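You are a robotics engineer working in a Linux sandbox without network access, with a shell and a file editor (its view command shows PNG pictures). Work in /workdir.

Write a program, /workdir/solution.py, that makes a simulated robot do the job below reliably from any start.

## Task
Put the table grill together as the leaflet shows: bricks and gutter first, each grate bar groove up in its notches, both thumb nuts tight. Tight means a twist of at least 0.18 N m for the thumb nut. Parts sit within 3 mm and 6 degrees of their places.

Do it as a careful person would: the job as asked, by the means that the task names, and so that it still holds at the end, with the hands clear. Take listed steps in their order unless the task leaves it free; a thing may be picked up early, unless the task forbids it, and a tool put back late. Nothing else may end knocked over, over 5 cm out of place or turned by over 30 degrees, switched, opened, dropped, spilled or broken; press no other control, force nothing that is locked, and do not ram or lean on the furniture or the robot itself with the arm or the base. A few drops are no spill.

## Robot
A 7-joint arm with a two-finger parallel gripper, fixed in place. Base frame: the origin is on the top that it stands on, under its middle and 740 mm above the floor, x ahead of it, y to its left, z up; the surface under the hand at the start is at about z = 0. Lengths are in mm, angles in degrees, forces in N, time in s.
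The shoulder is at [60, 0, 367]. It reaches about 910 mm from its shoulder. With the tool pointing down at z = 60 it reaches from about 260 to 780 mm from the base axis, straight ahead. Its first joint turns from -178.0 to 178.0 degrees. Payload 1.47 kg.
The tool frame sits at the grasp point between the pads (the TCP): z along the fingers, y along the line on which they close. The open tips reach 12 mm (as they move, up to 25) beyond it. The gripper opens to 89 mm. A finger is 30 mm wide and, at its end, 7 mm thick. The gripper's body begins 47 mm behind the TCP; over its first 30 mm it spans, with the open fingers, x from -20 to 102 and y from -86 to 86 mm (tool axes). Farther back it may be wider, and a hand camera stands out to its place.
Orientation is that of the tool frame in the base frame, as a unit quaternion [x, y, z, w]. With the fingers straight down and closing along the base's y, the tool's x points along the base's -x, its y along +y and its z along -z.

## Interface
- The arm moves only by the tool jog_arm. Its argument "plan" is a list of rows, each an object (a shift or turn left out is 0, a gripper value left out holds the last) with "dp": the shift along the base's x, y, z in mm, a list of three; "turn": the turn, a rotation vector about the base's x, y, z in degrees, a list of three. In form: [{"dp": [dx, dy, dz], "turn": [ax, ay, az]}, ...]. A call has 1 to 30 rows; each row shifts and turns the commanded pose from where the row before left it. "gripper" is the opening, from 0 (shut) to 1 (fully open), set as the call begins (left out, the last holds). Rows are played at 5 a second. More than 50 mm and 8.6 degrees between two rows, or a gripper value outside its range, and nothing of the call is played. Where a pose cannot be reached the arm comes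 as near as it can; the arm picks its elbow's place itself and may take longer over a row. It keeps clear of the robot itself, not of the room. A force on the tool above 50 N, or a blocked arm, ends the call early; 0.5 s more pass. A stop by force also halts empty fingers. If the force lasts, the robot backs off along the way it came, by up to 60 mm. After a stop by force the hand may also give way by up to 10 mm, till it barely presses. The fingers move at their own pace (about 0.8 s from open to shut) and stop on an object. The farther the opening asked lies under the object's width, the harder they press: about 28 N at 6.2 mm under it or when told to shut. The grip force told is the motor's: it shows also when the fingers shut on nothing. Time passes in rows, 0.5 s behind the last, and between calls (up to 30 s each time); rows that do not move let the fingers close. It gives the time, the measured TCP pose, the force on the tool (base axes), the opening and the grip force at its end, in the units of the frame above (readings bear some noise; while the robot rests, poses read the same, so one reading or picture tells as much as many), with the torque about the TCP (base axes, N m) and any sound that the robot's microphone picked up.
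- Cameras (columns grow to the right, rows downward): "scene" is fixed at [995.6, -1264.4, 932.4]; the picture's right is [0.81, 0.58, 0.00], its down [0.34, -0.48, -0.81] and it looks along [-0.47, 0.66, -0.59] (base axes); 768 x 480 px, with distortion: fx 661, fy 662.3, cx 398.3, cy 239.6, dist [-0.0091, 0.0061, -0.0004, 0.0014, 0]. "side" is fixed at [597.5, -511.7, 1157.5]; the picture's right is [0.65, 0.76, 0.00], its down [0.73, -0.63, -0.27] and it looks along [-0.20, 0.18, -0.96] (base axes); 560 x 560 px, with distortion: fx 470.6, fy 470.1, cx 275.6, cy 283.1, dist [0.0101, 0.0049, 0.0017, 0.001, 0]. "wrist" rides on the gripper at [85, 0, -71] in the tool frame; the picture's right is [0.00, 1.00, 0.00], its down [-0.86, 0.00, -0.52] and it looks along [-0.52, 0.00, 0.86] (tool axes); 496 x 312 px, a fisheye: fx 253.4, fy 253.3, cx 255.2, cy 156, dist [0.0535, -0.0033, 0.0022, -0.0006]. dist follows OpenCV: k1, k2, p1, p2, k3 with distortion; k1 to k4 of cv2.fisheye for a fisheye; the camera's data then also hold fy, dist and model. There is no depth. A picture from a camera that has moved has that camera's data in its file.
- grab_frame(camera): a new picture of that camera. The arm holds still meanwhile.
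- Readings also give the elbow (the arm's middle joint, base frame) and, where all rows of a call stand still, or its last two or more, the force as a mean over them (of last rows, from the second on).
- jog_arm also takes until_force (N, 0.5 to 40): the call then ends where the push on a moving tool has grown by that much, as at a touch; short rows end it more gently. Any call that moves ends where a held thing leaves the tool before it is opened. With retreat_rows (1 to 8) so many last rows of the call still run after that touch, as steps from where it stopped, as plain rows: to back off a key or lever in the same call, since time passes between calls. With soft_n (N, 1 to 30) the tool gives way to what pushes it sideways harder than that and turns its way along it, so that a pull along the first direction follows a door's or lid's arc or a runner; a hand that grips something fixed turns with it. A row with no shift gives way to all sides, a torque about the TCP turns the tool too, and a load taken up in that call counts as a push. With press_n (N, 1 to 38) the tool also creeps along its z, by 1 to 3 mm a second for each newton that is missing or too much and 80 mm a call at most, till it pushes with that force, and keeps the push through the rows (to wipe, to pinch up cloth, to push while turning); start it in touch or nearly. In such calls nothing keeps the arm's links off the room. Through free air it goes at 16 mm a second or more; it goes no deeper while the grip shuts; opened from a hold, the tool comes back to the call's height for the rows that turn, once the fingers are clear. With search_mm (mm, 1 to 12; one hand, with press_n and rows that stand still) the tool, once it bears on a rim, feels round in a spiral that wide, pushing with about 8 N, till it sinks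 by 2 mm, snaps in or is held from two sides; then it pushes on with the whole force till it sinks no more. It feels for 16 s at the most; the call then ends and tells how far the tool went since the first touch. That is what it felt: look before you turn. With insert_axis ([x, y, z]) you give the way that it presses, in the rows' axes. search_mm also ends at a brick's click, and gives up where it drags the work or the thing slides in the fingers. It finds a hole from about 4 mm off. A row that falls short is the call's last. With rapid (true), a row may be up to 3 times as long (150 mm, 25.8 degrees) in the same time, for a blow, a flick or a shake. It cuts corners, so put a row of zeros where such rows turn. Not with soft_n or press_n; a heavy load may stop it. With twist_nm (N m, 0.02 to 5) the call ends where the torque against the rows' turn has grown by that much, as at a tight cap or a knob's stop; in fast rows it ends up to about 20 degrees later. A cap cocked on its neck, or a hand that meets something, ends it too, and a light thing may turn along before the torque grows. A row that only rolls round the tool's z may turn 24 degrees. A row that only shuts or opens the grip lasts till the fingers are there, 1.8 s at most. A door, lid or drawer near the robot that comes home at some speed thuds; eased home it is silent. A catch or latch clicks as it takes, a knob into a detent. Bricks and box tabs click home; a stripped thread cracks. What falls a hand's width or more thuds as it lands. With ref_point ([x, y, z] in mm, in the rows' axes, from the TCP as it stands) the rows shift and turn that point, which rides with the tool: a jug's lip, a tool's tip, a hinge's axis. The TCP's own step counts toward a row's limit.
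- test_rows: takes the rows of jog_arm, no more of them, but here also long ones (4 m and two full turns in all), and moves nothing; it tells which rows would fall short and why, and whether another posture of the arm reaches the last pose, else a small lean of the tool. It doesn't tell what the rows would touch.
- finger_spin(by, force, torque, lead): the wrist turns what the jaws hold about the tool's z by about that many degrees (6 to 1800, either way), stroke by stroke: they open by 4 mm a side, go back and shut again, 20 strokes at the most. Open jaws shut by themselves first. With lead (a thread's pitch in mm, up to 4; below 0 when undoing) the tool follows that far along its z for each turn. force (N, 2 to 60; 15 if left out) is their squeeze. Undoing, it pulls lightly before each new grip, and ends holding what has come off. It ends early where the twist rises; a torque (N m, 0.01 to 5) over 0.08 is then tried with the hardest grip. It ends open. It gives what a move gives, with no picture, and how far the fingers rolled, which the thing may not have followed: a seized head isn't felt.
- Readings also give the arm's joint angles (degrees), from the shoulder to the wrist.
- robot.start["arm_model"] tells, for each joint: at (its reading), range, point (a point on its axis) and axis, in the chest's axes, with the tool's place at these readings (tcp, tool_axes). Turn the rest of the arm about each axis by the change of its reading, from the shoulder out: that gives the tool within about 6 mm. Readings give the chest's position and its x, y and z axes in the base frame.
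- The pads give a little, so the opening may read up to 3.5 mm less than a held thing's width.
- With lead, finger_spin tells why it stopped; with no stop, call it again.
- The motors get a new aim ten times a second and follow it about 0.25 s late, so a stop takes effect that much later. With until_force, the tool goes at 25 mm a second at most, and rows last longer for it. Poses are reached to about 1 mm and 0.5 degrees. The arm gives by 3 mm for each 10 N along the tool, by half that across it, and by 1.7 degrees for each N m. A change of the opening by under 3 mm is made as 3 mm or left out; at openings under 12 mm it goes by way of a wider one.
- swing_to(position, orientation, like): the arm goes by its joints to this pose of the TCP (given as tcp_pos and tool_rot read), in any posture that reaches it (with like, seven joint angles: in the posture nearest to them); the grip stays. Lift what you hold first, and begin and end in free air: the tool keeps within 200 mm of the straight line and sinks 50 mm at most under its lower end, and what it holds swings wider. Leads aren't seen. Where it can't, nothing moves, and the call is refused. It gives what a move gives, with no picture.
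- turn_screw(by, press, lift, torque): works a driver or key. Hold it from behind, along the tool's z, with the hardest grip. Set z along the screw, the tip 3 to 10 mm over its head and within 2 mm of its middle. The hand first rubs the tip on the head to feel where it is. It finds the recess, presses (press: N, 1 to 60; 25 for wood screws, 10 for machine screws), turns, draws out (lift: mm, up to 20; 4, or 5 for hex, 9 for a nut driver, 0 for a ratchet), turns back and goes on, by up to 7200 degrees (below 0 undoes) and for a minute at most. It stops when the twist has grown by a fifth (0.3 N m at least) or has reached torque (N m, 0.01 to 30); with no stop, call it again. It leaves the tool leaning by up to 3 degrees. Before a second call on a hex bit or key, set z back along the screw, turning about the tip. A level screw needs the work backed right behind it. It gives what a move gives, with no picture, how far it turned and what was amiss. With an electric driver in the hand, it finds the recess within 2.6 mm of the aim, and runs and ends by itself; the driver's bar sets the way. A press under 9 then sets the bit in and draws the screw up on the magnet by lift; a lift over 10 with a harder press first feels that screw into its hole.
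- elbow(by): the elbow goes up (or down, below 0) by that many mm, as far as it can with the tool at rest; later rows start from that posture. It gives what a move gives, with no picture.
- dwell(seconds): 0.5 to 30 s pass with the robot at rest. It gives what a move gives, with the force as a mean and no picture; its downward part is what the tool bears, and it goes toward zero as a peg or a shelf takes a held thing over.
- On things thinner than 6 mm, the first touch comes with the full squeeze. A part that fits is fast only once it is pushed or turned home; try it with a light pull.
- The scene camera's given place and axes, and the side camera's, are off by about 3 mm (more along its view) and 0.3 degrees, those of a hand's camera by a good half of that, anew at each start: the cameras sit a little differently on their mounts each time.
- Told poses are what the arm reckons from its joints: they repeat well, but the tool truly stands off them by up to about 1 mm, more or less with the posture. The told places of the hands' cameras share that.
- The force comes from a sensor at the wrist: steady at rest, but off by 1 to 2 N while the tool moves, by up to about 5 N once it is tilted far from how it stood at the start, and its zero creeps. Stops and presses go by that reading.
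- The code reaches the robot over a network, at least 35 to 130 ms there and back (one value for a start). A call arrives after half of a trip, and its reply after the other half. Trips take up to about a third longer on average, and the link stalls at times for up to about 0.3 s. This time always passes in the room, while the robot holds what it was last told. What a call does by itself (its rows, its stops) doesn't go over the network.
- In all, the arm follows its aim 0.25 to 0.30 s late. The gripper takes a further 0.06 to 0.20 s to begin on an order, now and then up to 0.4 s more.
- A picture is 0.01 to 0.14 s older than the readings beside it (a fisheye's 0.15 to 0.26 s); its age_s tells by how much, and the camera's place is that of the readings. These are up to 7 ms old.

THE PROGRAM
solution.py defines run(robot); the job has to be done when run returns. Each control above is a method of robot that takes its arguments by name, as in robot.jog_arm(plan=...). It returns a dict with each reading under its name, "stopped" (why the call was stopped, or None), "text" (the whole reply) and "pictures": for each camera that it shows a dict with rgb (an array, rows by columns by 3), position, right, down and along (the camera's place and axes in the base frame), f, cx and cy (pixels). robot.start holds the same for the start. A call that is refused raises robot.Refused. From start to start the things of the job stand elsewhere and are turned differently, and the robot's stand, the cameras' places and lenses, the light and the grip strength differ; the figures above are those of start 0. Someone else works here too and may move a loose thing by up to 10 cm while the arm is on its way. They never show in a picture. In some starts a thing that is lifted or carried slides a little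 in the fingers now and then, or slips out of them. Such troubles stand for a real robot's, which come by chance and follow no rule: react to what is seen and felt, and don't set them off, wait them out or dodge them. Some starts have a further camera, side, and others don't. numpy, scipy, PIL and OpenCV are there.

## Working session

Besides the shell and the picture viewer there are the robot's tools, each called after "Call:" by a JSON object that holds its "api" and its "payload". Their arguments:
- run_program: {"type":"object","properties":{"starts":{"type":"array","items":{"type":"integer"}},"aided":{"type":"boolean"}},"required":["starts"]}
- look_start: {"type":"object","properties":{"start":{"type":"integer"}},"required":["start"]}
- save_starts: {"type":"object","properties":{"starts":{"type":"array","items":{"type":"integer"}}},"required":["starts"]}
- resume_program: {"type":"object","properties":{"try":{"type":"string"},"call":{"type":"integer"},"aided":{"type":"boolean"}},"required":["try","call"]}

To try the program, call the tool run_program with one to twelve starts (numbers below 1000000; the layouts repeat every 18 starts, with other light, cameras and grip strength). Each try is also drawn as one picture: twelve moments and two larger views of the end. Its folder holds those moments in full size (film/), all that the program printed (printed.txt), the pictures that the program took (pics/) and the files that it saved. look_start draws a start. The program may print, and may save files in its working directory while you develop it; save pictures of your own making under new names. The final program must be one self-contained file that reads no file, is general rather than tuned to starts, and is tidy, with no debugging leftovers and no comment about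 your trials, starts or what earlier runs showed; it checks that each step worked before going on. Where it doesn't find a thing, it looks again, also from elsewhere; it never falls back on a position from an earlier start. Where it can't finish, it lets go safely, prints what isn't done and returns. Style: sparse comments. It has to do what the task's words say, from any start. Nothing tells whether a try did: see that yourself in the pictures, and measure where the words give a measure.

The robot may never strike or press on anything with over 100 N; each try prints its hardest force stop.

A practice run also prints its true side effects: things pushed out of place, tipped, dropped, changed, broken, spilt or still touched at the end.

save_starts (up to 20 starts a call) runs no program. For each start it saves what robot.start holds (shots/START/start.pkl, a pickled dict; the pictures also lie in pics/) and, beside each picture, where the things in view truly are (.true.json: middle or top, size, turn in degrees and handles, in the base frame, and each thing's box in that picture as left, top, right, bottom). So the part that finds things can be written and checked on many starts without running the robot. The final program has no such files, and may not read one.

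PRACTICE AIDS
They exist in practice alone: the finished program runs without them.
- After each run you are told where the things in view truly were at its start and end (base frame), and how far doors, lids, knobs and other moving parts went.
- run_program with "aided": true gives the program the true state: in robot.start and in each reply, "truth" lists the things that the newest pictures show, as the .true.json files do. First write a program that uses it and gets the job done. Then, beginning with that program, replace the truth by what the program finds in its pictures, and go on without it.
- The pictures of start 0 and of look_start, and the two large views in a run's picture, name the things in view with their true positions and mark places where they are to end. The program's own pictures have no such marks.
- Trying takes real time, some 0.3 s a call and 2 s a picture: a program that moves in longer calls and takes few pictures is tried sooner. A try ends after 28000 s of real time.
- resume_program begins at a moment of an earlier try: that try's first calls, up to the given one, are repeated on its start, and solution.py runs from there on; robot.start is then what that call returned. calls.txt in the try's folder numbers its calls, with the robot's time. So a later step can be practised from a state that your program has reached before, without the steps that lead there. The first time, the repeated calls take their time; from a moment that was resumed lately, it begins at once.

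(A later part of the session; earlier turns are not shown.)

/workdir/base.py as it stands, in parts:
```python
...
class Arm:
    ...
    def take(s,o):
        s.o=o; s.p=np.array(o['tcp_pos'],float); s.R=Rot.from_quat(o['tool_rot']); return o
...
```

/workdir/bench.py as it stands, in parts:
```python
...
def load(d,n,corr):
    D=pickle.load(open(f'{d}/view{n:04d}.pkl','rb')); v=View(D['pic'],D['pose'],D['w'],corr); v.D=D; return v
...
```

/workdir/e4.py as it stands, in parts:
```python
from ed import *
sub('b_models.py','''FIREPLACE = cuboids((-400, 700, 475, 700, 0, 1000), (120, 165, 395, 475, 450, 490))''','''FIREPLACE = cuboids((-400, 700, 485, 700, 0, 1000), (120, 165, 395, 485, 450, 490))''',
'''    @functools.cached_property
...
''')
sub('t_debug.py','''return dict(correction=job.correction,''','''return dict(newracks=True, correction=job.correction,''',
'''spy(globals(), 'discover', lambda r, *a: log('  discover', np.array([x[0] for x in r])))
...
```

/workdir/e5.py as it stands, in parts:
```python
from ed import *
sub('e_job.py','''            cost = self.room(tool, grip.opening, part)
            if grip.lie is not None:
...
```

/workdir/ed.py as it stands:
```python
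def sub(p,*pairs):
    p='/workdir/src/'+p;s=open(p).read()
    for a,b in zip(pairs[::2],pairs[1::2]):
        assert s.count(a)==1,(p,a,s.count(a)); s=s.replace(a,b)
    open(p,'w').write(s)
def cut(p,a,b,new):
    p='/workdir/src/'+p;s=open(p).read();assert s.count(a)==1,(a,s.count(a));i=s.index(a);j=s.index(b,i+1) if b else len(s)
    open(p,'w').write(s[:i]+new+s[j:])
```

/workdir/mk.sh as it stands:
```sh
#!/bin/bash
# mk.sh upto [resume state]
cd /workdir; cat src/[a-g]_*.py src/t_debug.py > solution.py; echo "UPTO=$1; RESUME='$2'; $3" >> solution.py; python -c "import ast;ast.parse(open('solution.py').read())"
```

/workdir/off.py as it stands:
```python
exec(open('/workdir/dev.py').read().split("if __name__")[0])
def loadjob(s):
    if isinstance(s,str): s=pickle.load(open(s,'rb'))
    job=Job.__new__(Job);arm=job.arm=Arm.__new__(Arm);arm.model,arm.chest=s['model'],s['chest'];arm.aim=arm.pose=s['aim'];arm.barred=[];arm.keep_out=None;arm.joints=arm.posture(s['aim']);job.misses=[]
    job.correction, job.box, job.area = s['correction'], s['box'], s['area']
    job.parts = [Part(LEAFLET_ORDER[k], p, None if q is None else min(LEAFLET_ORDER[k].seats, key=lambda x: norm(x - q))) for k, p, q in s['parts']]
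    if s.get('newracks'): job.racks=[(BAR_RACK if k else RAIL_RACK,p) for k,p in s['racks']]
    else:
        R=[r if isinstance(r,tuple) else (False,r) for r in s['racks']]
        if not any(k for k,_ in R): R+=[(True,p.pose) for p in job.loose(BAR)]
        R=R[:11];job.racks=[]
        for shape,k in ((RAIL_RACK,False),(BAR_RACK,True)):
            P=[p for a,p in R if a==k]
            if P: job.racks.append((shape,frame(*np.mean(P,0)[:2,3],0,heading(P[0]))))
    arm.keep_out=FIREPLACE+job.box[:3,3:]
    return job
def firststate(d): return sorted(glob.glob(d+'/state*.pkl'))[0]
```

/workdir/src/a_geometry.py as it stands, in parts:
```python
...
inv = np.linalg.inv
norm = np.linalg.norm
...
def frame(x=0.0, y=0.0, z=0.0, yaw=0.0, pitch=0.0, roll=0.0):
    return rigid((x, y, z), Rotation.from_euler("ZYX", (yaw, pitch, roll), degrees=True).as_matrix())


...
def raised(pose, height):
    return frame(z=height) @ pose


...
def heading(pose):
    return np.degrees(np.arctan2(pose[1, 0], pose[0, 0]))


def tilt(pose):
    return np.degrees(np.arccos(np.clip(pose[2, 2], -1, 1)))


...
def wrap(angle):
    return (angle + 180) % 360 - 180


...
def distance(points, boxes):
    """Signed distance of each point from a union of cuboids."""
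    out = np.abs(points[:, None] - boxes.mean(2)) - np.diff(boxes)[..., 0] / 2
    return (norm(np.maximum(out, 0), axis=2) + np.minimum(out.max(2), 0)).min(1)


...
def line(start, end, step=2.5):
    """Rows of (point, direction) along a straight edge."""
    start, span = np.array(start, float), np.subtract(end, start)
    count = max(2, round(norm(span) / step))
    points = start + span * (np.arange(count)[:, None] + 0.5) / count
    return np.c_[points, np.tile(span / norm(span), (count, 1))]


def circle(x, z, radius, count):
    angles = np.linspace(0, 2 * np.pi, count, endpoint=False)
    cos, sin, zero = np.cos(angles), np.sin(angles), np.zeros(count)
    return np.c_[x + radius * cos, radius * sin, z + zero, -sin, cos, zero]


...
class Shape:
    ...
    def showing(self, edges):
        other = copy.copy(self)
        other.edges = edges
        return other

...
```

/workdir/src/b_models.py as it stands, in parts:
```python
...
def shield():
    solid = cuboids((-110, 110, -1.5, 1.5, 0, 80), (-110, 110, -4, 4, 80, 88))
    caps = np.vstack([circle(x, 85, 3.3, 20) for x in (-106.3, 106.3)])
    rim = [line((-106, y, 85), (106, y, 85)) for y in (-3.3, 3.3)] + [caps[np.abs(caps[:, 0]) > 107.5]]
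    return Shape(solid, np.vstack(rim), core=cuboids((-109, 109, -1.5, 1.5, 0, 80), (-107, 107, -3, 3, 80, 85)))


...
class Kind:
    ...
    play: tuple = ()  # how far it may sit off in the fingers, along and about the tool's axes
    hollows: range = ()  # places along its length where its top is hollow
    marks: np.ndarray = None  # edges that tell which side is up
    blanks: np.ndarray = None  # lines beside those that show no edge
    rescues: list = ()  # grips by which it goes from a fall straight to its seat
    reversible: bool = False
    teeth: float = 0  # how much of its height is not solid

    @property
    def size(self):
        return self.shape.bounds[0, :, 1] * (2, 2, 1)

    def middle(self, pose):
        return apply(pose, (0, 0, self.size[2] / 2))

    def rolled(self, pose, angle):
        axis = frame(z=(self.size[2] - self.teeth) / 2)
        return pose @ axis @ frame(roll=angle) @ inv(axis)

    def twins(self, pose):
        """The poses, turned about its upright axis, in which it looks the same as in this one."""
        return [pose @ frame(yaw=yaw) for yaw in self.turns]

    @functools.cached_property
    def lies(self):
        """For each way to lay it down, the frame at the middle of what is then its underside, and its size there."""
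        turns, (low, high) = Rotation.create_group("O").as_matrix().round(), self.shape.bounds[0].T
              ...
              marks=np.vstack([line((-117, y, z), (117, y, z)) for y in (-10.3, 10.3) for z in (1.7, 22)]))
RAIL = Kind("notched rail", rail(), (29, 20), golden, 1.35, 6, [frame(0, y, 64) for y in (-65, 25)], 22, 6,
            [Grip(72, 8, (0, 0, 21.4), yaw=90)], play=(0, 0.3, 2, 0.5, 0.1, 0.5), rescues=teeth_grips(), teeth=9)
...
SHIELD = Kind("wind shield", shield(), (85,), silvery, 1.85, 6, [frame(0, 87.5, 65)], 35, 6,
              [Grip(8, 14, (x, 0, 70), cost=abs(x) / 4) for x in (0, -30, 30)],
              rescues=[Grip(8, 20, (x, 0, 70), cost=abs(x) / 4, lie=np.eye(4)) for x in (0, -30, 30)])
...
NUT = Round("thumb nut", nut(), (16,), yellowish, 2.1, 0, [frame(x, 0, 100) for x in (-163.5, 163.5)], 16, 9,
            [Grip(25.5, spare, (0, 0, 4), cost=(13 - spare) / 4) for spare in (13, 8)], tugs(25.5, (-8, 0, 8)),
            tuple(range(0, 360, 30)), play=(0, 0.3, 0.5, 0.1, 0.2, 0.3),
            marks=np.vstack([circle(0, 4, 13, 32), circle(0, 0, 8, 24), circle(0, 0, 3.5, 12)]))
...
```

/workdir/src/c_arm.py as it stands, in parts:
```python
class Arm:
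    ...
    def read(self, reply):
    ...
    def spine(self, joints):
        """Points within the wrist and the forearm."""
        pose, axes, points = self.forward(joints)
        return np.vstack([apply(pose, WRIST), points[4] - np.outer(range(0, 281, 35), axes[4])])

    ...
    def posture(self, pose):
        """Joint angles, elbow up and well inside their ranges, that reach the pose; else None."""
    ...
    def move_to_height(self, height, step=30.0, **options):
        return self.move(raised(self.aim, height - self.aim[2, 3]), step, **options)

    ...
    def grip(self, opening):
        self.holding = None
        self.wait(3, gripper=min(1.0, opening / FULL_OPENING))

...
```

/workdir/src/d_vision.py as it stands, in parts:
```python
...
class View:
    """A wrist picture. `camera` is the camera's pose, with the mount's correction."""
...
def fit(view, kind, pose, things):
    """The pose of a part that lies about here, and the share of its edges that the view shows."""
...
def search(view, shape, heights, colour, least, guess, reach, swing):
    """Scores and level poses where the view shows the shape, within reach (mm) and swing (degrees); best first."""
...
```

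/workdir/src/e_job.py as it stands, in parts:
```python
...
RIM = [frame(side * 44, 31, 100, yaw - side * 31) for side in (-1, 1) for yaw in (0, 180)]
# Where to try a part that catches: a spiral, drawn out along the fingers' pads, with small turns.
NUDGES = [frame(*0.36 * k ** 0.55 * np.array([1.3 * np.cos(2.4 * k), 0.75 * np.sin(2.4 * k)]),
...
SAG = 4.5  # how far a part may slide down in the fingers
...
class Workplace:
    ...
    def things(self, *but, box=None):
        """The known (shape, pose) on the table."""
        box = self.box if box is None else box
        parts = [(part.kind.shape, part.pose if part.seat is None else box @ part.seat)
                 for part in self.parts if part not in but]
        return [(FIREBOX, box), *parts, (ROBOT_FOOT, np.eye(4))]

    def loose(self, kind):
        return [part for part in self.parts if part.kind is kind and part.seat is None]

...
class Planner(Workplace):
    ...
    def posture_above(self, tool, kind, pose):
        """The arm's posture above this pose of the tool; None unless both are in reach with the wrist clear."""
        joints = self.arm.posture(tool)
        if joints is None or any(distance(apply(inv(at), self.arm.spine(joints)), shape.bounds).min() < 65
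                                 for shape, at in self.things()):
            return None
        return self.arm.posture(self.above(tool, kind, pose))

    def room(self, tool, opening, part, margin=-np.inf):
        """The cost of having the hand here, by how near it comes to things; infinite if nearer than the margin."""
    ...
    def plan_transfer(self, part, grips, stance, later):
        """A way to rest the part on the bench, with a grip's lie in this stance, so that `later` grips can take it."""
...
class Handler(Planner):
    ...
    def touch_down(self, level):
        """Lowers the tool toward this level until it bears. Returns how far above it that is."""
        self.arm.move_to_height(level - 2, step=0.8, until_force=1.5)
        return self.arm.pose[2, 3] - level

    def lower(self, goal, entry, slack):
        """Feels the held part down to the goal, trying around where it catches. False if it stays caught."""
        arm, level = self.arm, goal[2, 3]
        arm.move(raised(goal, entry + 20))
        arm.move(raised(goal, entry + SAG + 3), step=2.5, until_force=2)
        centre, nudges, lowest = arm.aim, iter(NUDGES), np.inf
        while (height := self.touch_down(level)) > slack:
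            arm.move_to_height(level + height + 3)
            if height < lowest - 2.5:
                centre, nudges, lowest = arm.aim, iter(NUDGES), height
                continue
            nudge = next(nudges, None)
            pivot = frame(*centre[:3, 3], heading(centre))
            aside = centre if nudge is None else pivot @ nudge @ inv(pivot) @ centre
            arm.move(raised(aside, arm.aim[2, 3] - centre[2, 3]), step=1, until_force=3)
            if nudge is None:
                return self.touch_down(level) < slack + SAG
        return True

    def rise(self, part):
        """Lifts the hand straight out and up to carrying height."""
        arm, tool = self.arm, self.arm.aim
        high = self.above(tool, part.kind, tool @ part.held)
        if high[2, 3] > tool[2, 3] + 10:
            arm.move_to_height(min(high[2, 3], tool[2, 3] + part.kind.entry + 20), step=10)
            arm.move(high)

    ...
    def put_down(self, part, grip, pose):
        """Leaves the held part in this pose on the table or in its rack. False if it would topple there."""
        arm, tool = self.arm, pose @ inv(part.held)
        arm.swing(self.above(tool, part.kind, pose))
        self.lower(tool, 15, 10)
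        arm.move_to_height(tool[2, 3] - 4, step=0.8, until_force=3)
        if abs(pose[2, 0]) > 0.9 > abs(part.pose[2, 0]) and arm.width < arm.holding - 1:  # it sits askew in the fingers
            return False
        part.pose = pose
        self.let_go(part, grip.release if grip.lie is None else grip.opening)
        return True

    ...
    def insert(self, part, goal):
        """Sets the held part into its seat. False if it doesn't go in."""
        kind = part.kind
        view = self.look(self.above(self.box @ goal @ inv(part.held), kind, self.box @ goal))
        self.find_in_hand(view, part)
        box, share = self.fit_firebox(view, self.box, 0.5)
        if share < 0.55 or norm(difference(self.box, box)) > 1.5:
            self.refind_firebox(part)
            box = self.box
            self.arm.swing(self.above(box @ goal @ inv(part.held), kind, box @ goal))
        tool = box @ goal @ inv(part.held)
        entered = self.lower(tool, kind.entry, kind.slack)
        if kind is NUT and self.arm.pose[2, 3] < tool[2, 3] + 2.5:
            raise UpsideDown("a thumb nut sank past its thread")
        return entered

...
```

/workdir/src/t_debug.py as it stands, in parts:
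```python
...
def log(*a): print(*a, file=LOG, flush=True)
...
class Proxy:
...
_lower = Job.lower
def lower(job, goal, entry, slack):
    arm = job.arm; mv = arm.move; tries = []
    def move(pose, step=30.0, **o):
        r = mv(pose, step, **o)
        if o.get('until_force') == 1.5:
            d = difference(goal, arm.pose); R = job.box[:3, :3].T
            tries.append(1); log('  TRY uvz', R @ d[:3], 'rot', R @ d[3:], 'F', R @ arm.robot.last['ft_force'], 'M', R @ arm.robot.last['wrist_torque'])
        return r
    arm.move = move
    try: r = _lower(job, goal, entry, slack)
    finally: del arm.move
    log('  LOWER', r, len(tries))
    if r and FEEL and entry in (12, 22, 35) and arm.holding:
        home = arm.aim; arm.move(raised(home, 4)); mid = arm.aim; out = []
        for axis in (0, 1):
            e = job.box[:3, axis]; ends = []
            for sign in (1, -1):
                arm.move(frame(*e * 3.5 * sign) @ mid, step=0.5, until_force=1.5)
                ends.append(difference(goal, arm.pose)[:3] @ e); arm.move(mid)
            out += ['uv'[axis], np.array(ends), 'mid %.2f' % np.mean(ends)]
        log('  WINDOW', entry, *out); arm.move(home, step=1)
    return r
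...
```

```bash
cd /workdir; cat dev.py | head -30; cat > shf.py <<'E'
exec(open('/workdir/off.py').read())
import re,json
def truth(s,name):
    for f in glob.glob(f'shots/{s%18}/pics/*.true.json'):
        T=json.load(open(f)); T=T if isinstance(T,list) else T.get('things',T)
        for t in T:
            if name in t['name']: return t
def shape(far,near):
    solid = SHIELD.shape.solid
    caps = np.vstack([circle(x, 85, 3.3, 20) [np.sign(x)*(circle(x, 85, 3.3, 20)[:,0]-x)>1.2] for x in (-far, near)])
    rim = [line((-106, y, 85), (106, y, 85)) for y in (-3.3, 3.3)] + [caps]
    return SHIELD.shape.showing(np.vstack(rim))
C=[]
for d in sorted(glob.glob('runs/04[568]*')+glob.glob('runs/05[05]*')):
    s=int(d.split('start')[1]); L=open(d+'/log.txt').read().split('\n')
    i=next((i for i,l in enumerate(L) if l.startswith('  plan wind')),None)
    if i is None: continue
    n=int(next(l for l in L[i:] if l.startswith('  LOOK')).split()[1])
    v=pickle.load(open(f'{d}/view{n:04d}.pkl','rb')); job=loadjob(v['state']); t=truth(s,'shield')
    part=job.loose(SHIELD)[0]; pose=min(SHIELD.twins(part.pose),key=lambda p:abs(wrap(heading(p))))
    if norm(pose[:2,3]-t['centre'][:2])>5: continue
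    C.append((d,View(v['pic'],v['pose'],v['w'],job.correction),job,part,pose,t))
for far,near in ((106.3,106.3),(107.5,106.3),(108.5,106.3),(109.5,106.3),(108.5,107),(108.5,105.5)):
    sh=shape(far,near); E=[]
    for d,view,job,part,pose,t in C:
        old=SHIELD.shape; SHIELD.shape=sh
        p,share=fit(view,SHIELD,pose,job.things(part)); SHIELD.shape=old
        E.append([*(p[:2,3]-t['centre'][:2]),share])
    E=np.array(E); print(far,near,len(E),'mean',E.mean(0).round(2),'sd',E.std(0).round(2),'range',E[:,0].min().round(1),E[:,0].max().round(1),'minshare',E[:,2].min().round(2))
E
python shf.py
cat > rb.py <<'E'
import glob,re,numpy as np
R={}
for d in sorted(glob.glob('runs/04[568]*')+glob.glob('runs/05[05]*')):
    T=[];name='';pl=''
    for l in open(d+'/log.txt'):
        if l.startswith('  plan') and 'None' not in l: pl=l
        if l.startswith('  INHAND'): name=l.split()[-3][:3]
        if l.startswith('    #'): p=np.array(eval(re.search(r'p=(\[.*?\])',l).group(1)))
        if l.startswith('  refine box') and '0.  ]' in l: b=np.array(re.search(r'at \[(.*?)\]',l).group(1).split(),float)
        if l.startswith('  TRY'): T.append([float(x) for x in re.search(r'\[(.*?)\]',l).group(1).split()])
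        if l.startswith('  LOWER'):
            if name in('rai','nut','han','gut') and 'True' in l:
                psi=int(round(float(pl.split()[-1])/90))%4*90
                R.setdefault((name,psi,'front' if p[0]>b[0]+10 and name=='rai' else ''),[]).append((len(T),*T[-1][:2],T[0][2]))
            T=[];name=''
for k,v in sorted(R.items()):
    v=np.array(v); m=v[v[:,0]>2]
    print(k,len(v),'multi',len(m),'u',m[:,1].round(1),'v',m[:,2].round(1))
E
python rb.py
```

```text
import pickle,glob,json,time,sys
SCORES=[]
for f in sorted(glob.glob('/workdir/src/[a-g]_*.py')): exec(compile(open(f).read().replace('        best[(np.abs(apply','        SCORES.append(best.max()); best[(np.abs(apply'),f,'exec'))
np.set_printoptions(precision=2,suppress=True,linewidth=200)
def survey(s,corr=np.eye(4)):
    return {d['name']:View(d['pic'],d['pose'],d['w'],corr) for d in pickle.load(open(glob.glob(f'/workdir/runs/00[89]_start{s}/survey.pkl')[0],'rb'))}
def truth(s):
    T={}
    for c in('scene','side'):
        try: t=json.load(open(f'/workdir/shots/{s}/pics/000_{c}.true.json'))['things']
        except FileNotFoundError: continue
        for x in t: T[(x['name'],tuple(x['centre']))]=x['yaw']
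    return T
def xyy(p): return np.r_[p[:3,3],heading(p)]
def draw(view,items,s=2,things=()):
    im=cv2.resize(np.ascontiguousarray(view.image[:,:,::-1]).astype('u1'),None,fx=s,fy=s,interpolation=cv2.INTER_CUBIC)
    for k,(shape,pose) in enumerate(items):
        P=apply(pose,shape.edges[:,:3]);P=P[view.shows(P,[*items,*things])]
        for p in view.project(P): cv2.circle(im,tuple(np.round(p*s+(s-1)/2).astype(int)),0,[(0,255,0),(0,0,255),(255,0,255)][k%3],-1)
    return im
def sheet(ims,cols,out='/workdir/v/a.png'):
    ims=list(ims)
    while len(ims)%cols: ims.append(0*ims[0])
    cv2.imwrite(out,np.vstack([np.hstack(ims[i:i+cols]) for i in range(0,len(ims),cols)]))
def rundir(r): return r if r.startswith('/') else (glob.glob(f'/workdir/runs/{r}') or glob.glob(f'/workdir/runs/{r}*'))[0]
def loadview(r,n):
    d=pickle.load(open(f'{rundir(r)}/view{n:04d}.pkl','rb'));v=View(d['pic'],d['pose'],d['w'],d['state']['correction']);v.state=d['state'];return v
def fits(r,n):
    f=open(f'{rundir(r)}/fits.pkl','rb');o=[]
    try:
106.3 106.3 50 mean [-0.75 -0.21  0.85] sd [0.74 0.58 0.07] range -3.0 0.9 minshare 0.67
107.5 106.3 50 mean [-0.57 -0.21  0.85] sd [0.73 0.58 0.07] range -3.1 1.0 minshare 0.54
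108.5 106.3 50 mean [-0.47 -0.22  0.8 ] sd [0.76 0.58 0.09] range -3.0 1.1 minshare 0.54
109.5 106.3 50 mean [-0.48 -0.22  0.71] sd [0.76 0.58 0.12] range -2.8 1.6 minshare 0.31
108.5 107 50 mean [-1.17 -0.21  0.74] sd [0.77 0.59 0.12] range -3.5 0.8 minshare 0.39
108.5 105.5 50 mean [ 0.22 -0.22  0.85] sd [0.74 0.56 0.07] range -2.3 1.7 minshare 0.63
('gut', 90, '') 19 multi 9 u [ 1.   0.6  1.4  3.3 -0.6 -0.2  0.4  0.5 -2.1] v [-0.   1.5 -0.6  0.7  0.2 -0.3  0.1  0.1 -1.2]
('gut', 270, '') 33 multi 10 u [-0.9 -0.9 -1.6  0.7  0.3 -0.8  0.7 -0.9  0.1 -0.9] v [-0.3  0.4 -0.  -1.  -1.  -0.8  0.6 -0.4 -0.5 -0.8]
('han', 0, '') 11 multi 1 u [-0.9] v [-0.2]
('han', 180, '') 86 multi 7 u [ 0.3 -0.6 -1.  -0.   0.1 -0.8 -0.7] v [-0.3 -1.6 -0.4 -1.2 -0.2 -0.3 -2.1]
('nut', 0, '') 22 multi 5 u [ 0.3  0.7  0.6 -1.7  0.4] v [ 0.7  1.4 -0.9 -1.2  0.3]
('nut', 90, '') 11 multi 2 u [1.5 0.8] v [-0.3 -0.8]
('nut', 180, '') 19 multi 4 u [0.4 0.5 0.6 0.6] v [ 0.7 -0.9  0.6  0.8]
('nut', 270, '') 43 multi 22 u [-0.8 -1.  -0.9 -0.6 -0.9 -1.4 -1.1 -1.2 -0.6  0.1 -0.4 -1.9 -0.4 -0.8
 -0.6 -1.2 -1.2 -0.8 -0.4 -1.  -0.5 -0.9] v [-0.8 -0.2 -0.5  0.4  0.8  0.6  0.6  0.4 -0.   0.1  0.1 -0.4 -0.  -0.6
 -0.2  0.3  0.3 -0.  -0.6 -0.2  0.   0.6]
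('rai', 0, '') 28 multi 8 u [-0.1 -0.   0.1 -0.6 -0.  -0.2  0.7 -0.3] v [-1.1  1.2  0.8 -0.   1.2  1.3 -0.1  0.4]
('rai', 0, 'front') 21 multi 8 u [ 0.2 -0.4  0.1 -0.9  0.2  0.7  0.5 -0.2] v [ 1.   1.7  1.5 -0.4 -0.1  1.2  1.4  0.6]
('rai', 180, '') 35 multi 12 u [ 0.2 -0.3  0.2  0.9  0.9  0.7  0.2  0.1  0.   0.2  0.  -0.1] v [ 0.7  0.3  0.5  0.8 -0.1  0.3 -0.1 -0.4  1.1  0.2  0.7  0.9]
('rai', 180, 'front') 20 multi 10 u [-0.3  0.8  0.2  0.2  0.7  0.6  0.2 -0.3 -0.4  0.1] v [ 0.2  0.7  0.4 -0.8  1.1 -0.1  0.3  0.2  0.8  0.4]
```

```bash
cd /workdir; rm -rf src_old055; cp -r src src_old055; cat > /tmp/e.py <<'E'
from ed import *
sub('b_models.py', '''    caps = np.vstack([circle(x, 85, 3.3, 20) for x in (-106.3, 106.3)])
    rim = [line((-106, y, 85), (106, y, 85)) for y in (-3.3, 3.3)] + [caps[np.abs(caps[:, 0]) > 107.5]]
''', '''    far, near = (circle(x, 85, 3.3, 20) for x in (-108.4, 105.4))  # where the round ends show, seen from +x
    rim = [line((-106, y, 85), (106, y, 85)) for y in (-3.3, 3.3)] + [far[far[:, 0] < -109.6], near[near[:, 0] > 106.6]]
''',
'[frame(0, y, 64) for y in (-65, 25)], 22, 6,', '[frame(0, y, 64) for y in (-64.6, 25.4)], 22, 6,',
'''    @property
    def size(self):
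        return self.shape.bounds[0, :, 1] * (2, 2, 1)
''', '''    @property
    def size(self):
        return self.shape.bounds[0, :, 1] * (2, 2, 1)

    @functools.cached_property
    def nudges(self):
        """Where to try it when it catches: a spiral, drawn out along the fingers' pads, with small turns."""
        stride, count = (0.54, 30) if self.size[0] > 200 else (0.36, 50)  # each try tips a long part in the fingers
        return [frame(*stride * k ** 0.55 * np.array([1.3 * np.cos(2.4 * k), 0.75 * np.sin(2.4 * k)]),
                      yaw=min(0.04 * k, 0.45) * np.sin(1.7 * k)) for k in range(2, 2 + count)]
''')
s=open('src/e_job.py').read()
a=s.index('# Where to try a part that catches'); b=s.index('SAG = ')
s=s[:a]+s[b:]
a=s.index('    def lower(self'); b=s.index('    def rise(self')
s=s[:a]+'''    def lower(self, kind, goal, entry, slack):
        """Feels the held part down to the goal, trying around where it catches. False if it stays caught."""
        arm, level = self.arm, goal[2, 3]
        arm.move(raised(goal, entry + 20))
        arm.move(raised(goal, entry + SAG + 3), step=2.5, until_force=2)
        centre, nudges, lowest = arm.aim, iter(kind.nudges), np.inf
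        while (height := self.touch_down(level)) > slack + 1.5 * (lowest == np.inf):
            arm.move_to_height(level + height + 3)
            sunk, lowest = lowest - height, min(lowest, height)
            if sunk > 2.5:
                centre, nudges = arm.aim, iter(kind.nudges)
                continue
            nudge = next(nudges, None)
            pivot = frame(*centre[:3, 3], heading(centre))
            aside = centre if nudge is None else pivot @ nudge @ inv(pivot) @ centre
            arm.move(raised(aside, arm.aim[2, 3] - centre[2, 3]), step=1, until_force=3)
            if nudge is None:
                return self.touch_down(level) < slack + SAG
        return True

'''+s[b:]
open('src/e_job.py','w').write(s)
sub('e_job.py','self.lower(tool, 15, 10)','self.lower(part.kind, tool, 15, 10)','self.lower(tool, kind.entry, kind.slack)','self.lower(kind, tool, kind.entry, kind.slack)',
'''                                 for shape, at in self.things()):
            return None
''','''                                 for shape, at in self.things()):
            return None
        if tilt(tool) < 145 and self.arm.posture(tool @ frame(z=-40)) is None:
            return None
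''')
sub('t_debug.py','def lower(job, goal, entry, slack):','def lower(job, kind, goal, entry, slack):','_lower(job, goal, entry, slack)','_lower(job, kind, goal, entry, slack)')
E
PYTHONPATH=. python /tmp/e.py; cat > t113.py <<'E'
exec(open('/workdir/off.py').read())
job=loadjob(pickle.load(open('runs/055_start113/view0536.pkl','rb'))['state']); arm=job.arm
part=min(job.loose(NUT),key=lambda p:norm(p.pose[:2,3]-(473,-170))); part.pose=frame(473.4,-170.1,16,-15,roll=180)
kind=NUT;(upright, rolled), (laying, tipping) = map(kind.by_side, (kind.fetching_grips, kind.tipping_grips))
plan=job.plan_transfer(part,tipping,frame(pitch=90),laying); tool=plan.take@plan.grip.pose
print(heading(tool),tilt(tool))
for z in (0,-30,-40):
    J=arm.posture(tool@frame(z=z)); print(z,J, J is not None and distance(arm.spine(J),arm.keep_out).round())
E
python t113.py; grep -n "def distance" -A6 src/a_geometry.py; grep -n "def tilt" -A3 src/a_geometry.py
```

```text
-104.99999999999997 120.00000000000001
0 [  4.59  50.33  -1.56 111.46 -62.43  66.07 160.68] [101. 149. 149. 149. 145. 115.  88.  67.  59.  59.]
-30 None False
-40 [  3.42  48.44   4.48 110.15 -61.16  72.26 160.27] [ 68. 115. 118. 122. 120.  91.  65.  48.  48.  52.]
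102:def distance(points, boxes):
103-    """Signed distance of each point from a union of cuboids."""
104-    out = np.abs(points[:, None] - boxes.mean(2)) - np.diff(boxes)[..., 0] / 2
105-    return (norm(np.maximum(out, 0), axis=2) + np.minimum(out.max(2), 0)).min(1)
106-
107-
108-def blocked(points, eye, boxes):
80:def tilt(pose):
81-    return np.degrees(np.arccos(np.clip(pose[2, 2], -1, 1)))
82-
83-
```

```bash
cd /workdir; cat reg.py; cat > /tmp/e.py <<'E'
from ed import *
sub('e_job.py','''        if tilt(tool) < 145 and self.arm.posture(tool @ frame(z=-40)) is None:
            return None
''','')
E
PYTHONPATH=. python /tmp/e.py; time python reg.py > /tmp/reg0.txt; cat /tmp/reg0.txt | cut -c1-200
```

```text
"""offline plans of the ordinary job for each layout"""
import os
os.environ['OMP_NUM_THREADS']=os.environ['OPENBLAS_NUM_THREADS']='1'
exec(open('/workdir/off.py').read())
def one(L):
    for d in sorted(glob.glob('/workdir/runs/0[34]*'),reverse=True):
        if int(d.split('start')[1])%18==L and os.path.exists(d+'/log.txt') and re.search(r'PREPARED.*\[0, 0, 0, 0, 0, 0, 0\]',open(d+'/log.txt').read()): break
    else: return f'{L} no state'
    job=loadjob(firststate(d));arm=job.arm;out=[];ko=arm.keep_out
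    looks=''.join('x' if arm.posture(downward(*(job.box[:2,3]+(x,y)),305,yaw,pitch)@inv(frame(*CAMERA_PLACE))) is None else '.' for (x,y,yaw,pitch) in [l[0] for l in LOOKOUTS]+[np.add(l[0],(-40,-30,0,0)) for l in LOOKOUTS]+list(FURTHER_LOOKOUTS))
    for kind in LEAFLET_ORDER:
        while job.vacant(kind):
            seat=job.vacant(kind)[0];part=max(job.loose(kind),key=lambda e:norm(e.pose[:2,3]))
            if kind.tugs and not job.is_free(part,part.pose,kind.grips):
                tug=job.plan_tug(part)
                if tug:
                    J=[arm.posture(p) for p in (tug[1],tug[2]@tug[1])];part.pose=tug[2]@part.pose
                    out.append(f'tug-{kind.name[-3:]}'+''.join('(None)' if j is None else f'({j[6]:.0f},{distance(arm.spine(j),ko).min():.0f})' for j in J))
                else: out.append(f'NOTUG-{kind.name[-3:]}')
            plan=job.plan_seating(part,seat,kind.grips)
            if plan is None: out.append('NONE-'+kind.name)
            else:
                tool=plan.take@plan.grip.pose;J=[arm.posture(p) for p in (tool,job.above(tool,kind,plan.take))];m=min(distance(arm.spine(j),ko).min() for j in J)
                if m<75 or kind.grips.index(plan.grip)>1 and kind is not BAR: out.append(f'{kind.name[-3:]}{kind.grips.index(plan.grip)}({J[0][6]:.0f},{m:.0f})')
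                arm.joints=job.posture_above(job.box@plan.goal@inv(plan.grip.held),kind,job.box@plan.goal)
            part.seat=seat
    return f'{L} {looks} '+' '.join(out)
import re
from multiprocessing import Pool
with Pool(2) as p: print(*p.map(one,range(18),1),sep='\n')
0 ................. tug-ter(18,91)(47,88) ter3(26,69)
1 ................. ter0(26,64) dle0(140,59)
2 ................. dle0(151,59)
3 ................. tug-ter(7,57)(41,61) ter3(16,60) dle0(105,60)
4 ................. 
5 ................. ter3(19,55)
6 ................. ter3(20,70) dle0(138,69)
7 ................. 
8 ................. ter3(23,54) dle0(146,73)
9 ................. ter3(29,78)
10 ................. 
11 ................. ter3(17,60) eld2(-12,103)
12 ................. tug-ter(9,83)(52,83) ter3(10,82)
13 ................. ter0(28,61) dle0(135,71)
14 ................. ter3(25,94) eld2(10,117)
15 ................. ter3(11,73)
16 ................. ter3(20,66)
17 ................. ter3(30,67)
real	0m27.108s
user	0m53.014s
sys	0m0.104s
```

```bash
cd /workdir; cat > /tmp/e.py <<'E'
from ed import *
sub('e_job.py','''                                 for shape, at in self.things()):
            return None
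''','''                                 for shape, at in self.things()):
            return None
        if tilt(tool) < 145 and distance(self.arm.spine(joints)[6:], self.arm.keep_out).min() < 85:
            return None  # on a slanting approach the elbow's end of the forearm swings out farther
''')
E
PYTHONPATH=. python /tmp/e.py; python reg.py > /tmp/reg1.txt; diff /tmp/reg0.txt /tmp/reg1.txt; python t113.py; python shf.py | head -1; ./mk.sh 7 '' ''
```

```text
-134.99999999999997 120.00000000000001
0 [ -0.51  61.69  -0.88  86.17 -38.26  83.69 156.87] [166. 184. 183. 182. 179. 150. 125. 106.  93.  88.]
-30 [  1.5   62.3   -0.78  81.67 -36.48  87.55 155.48] [148. 164. 164. 164. 164. 136. 110.  89.  77.  74.]
-40 [  2.16  62.62  -0.78  79.98 -35.93  88.9  154.98] [141. 157. 158. 158. 158. 132. 105.  84.  72.  70.]
106.3 106.3 50 mean [-0.75 -0.21  0.85] sd [0.74 0.58 0.07] range -3.0 0.9 minshare 0.67
```

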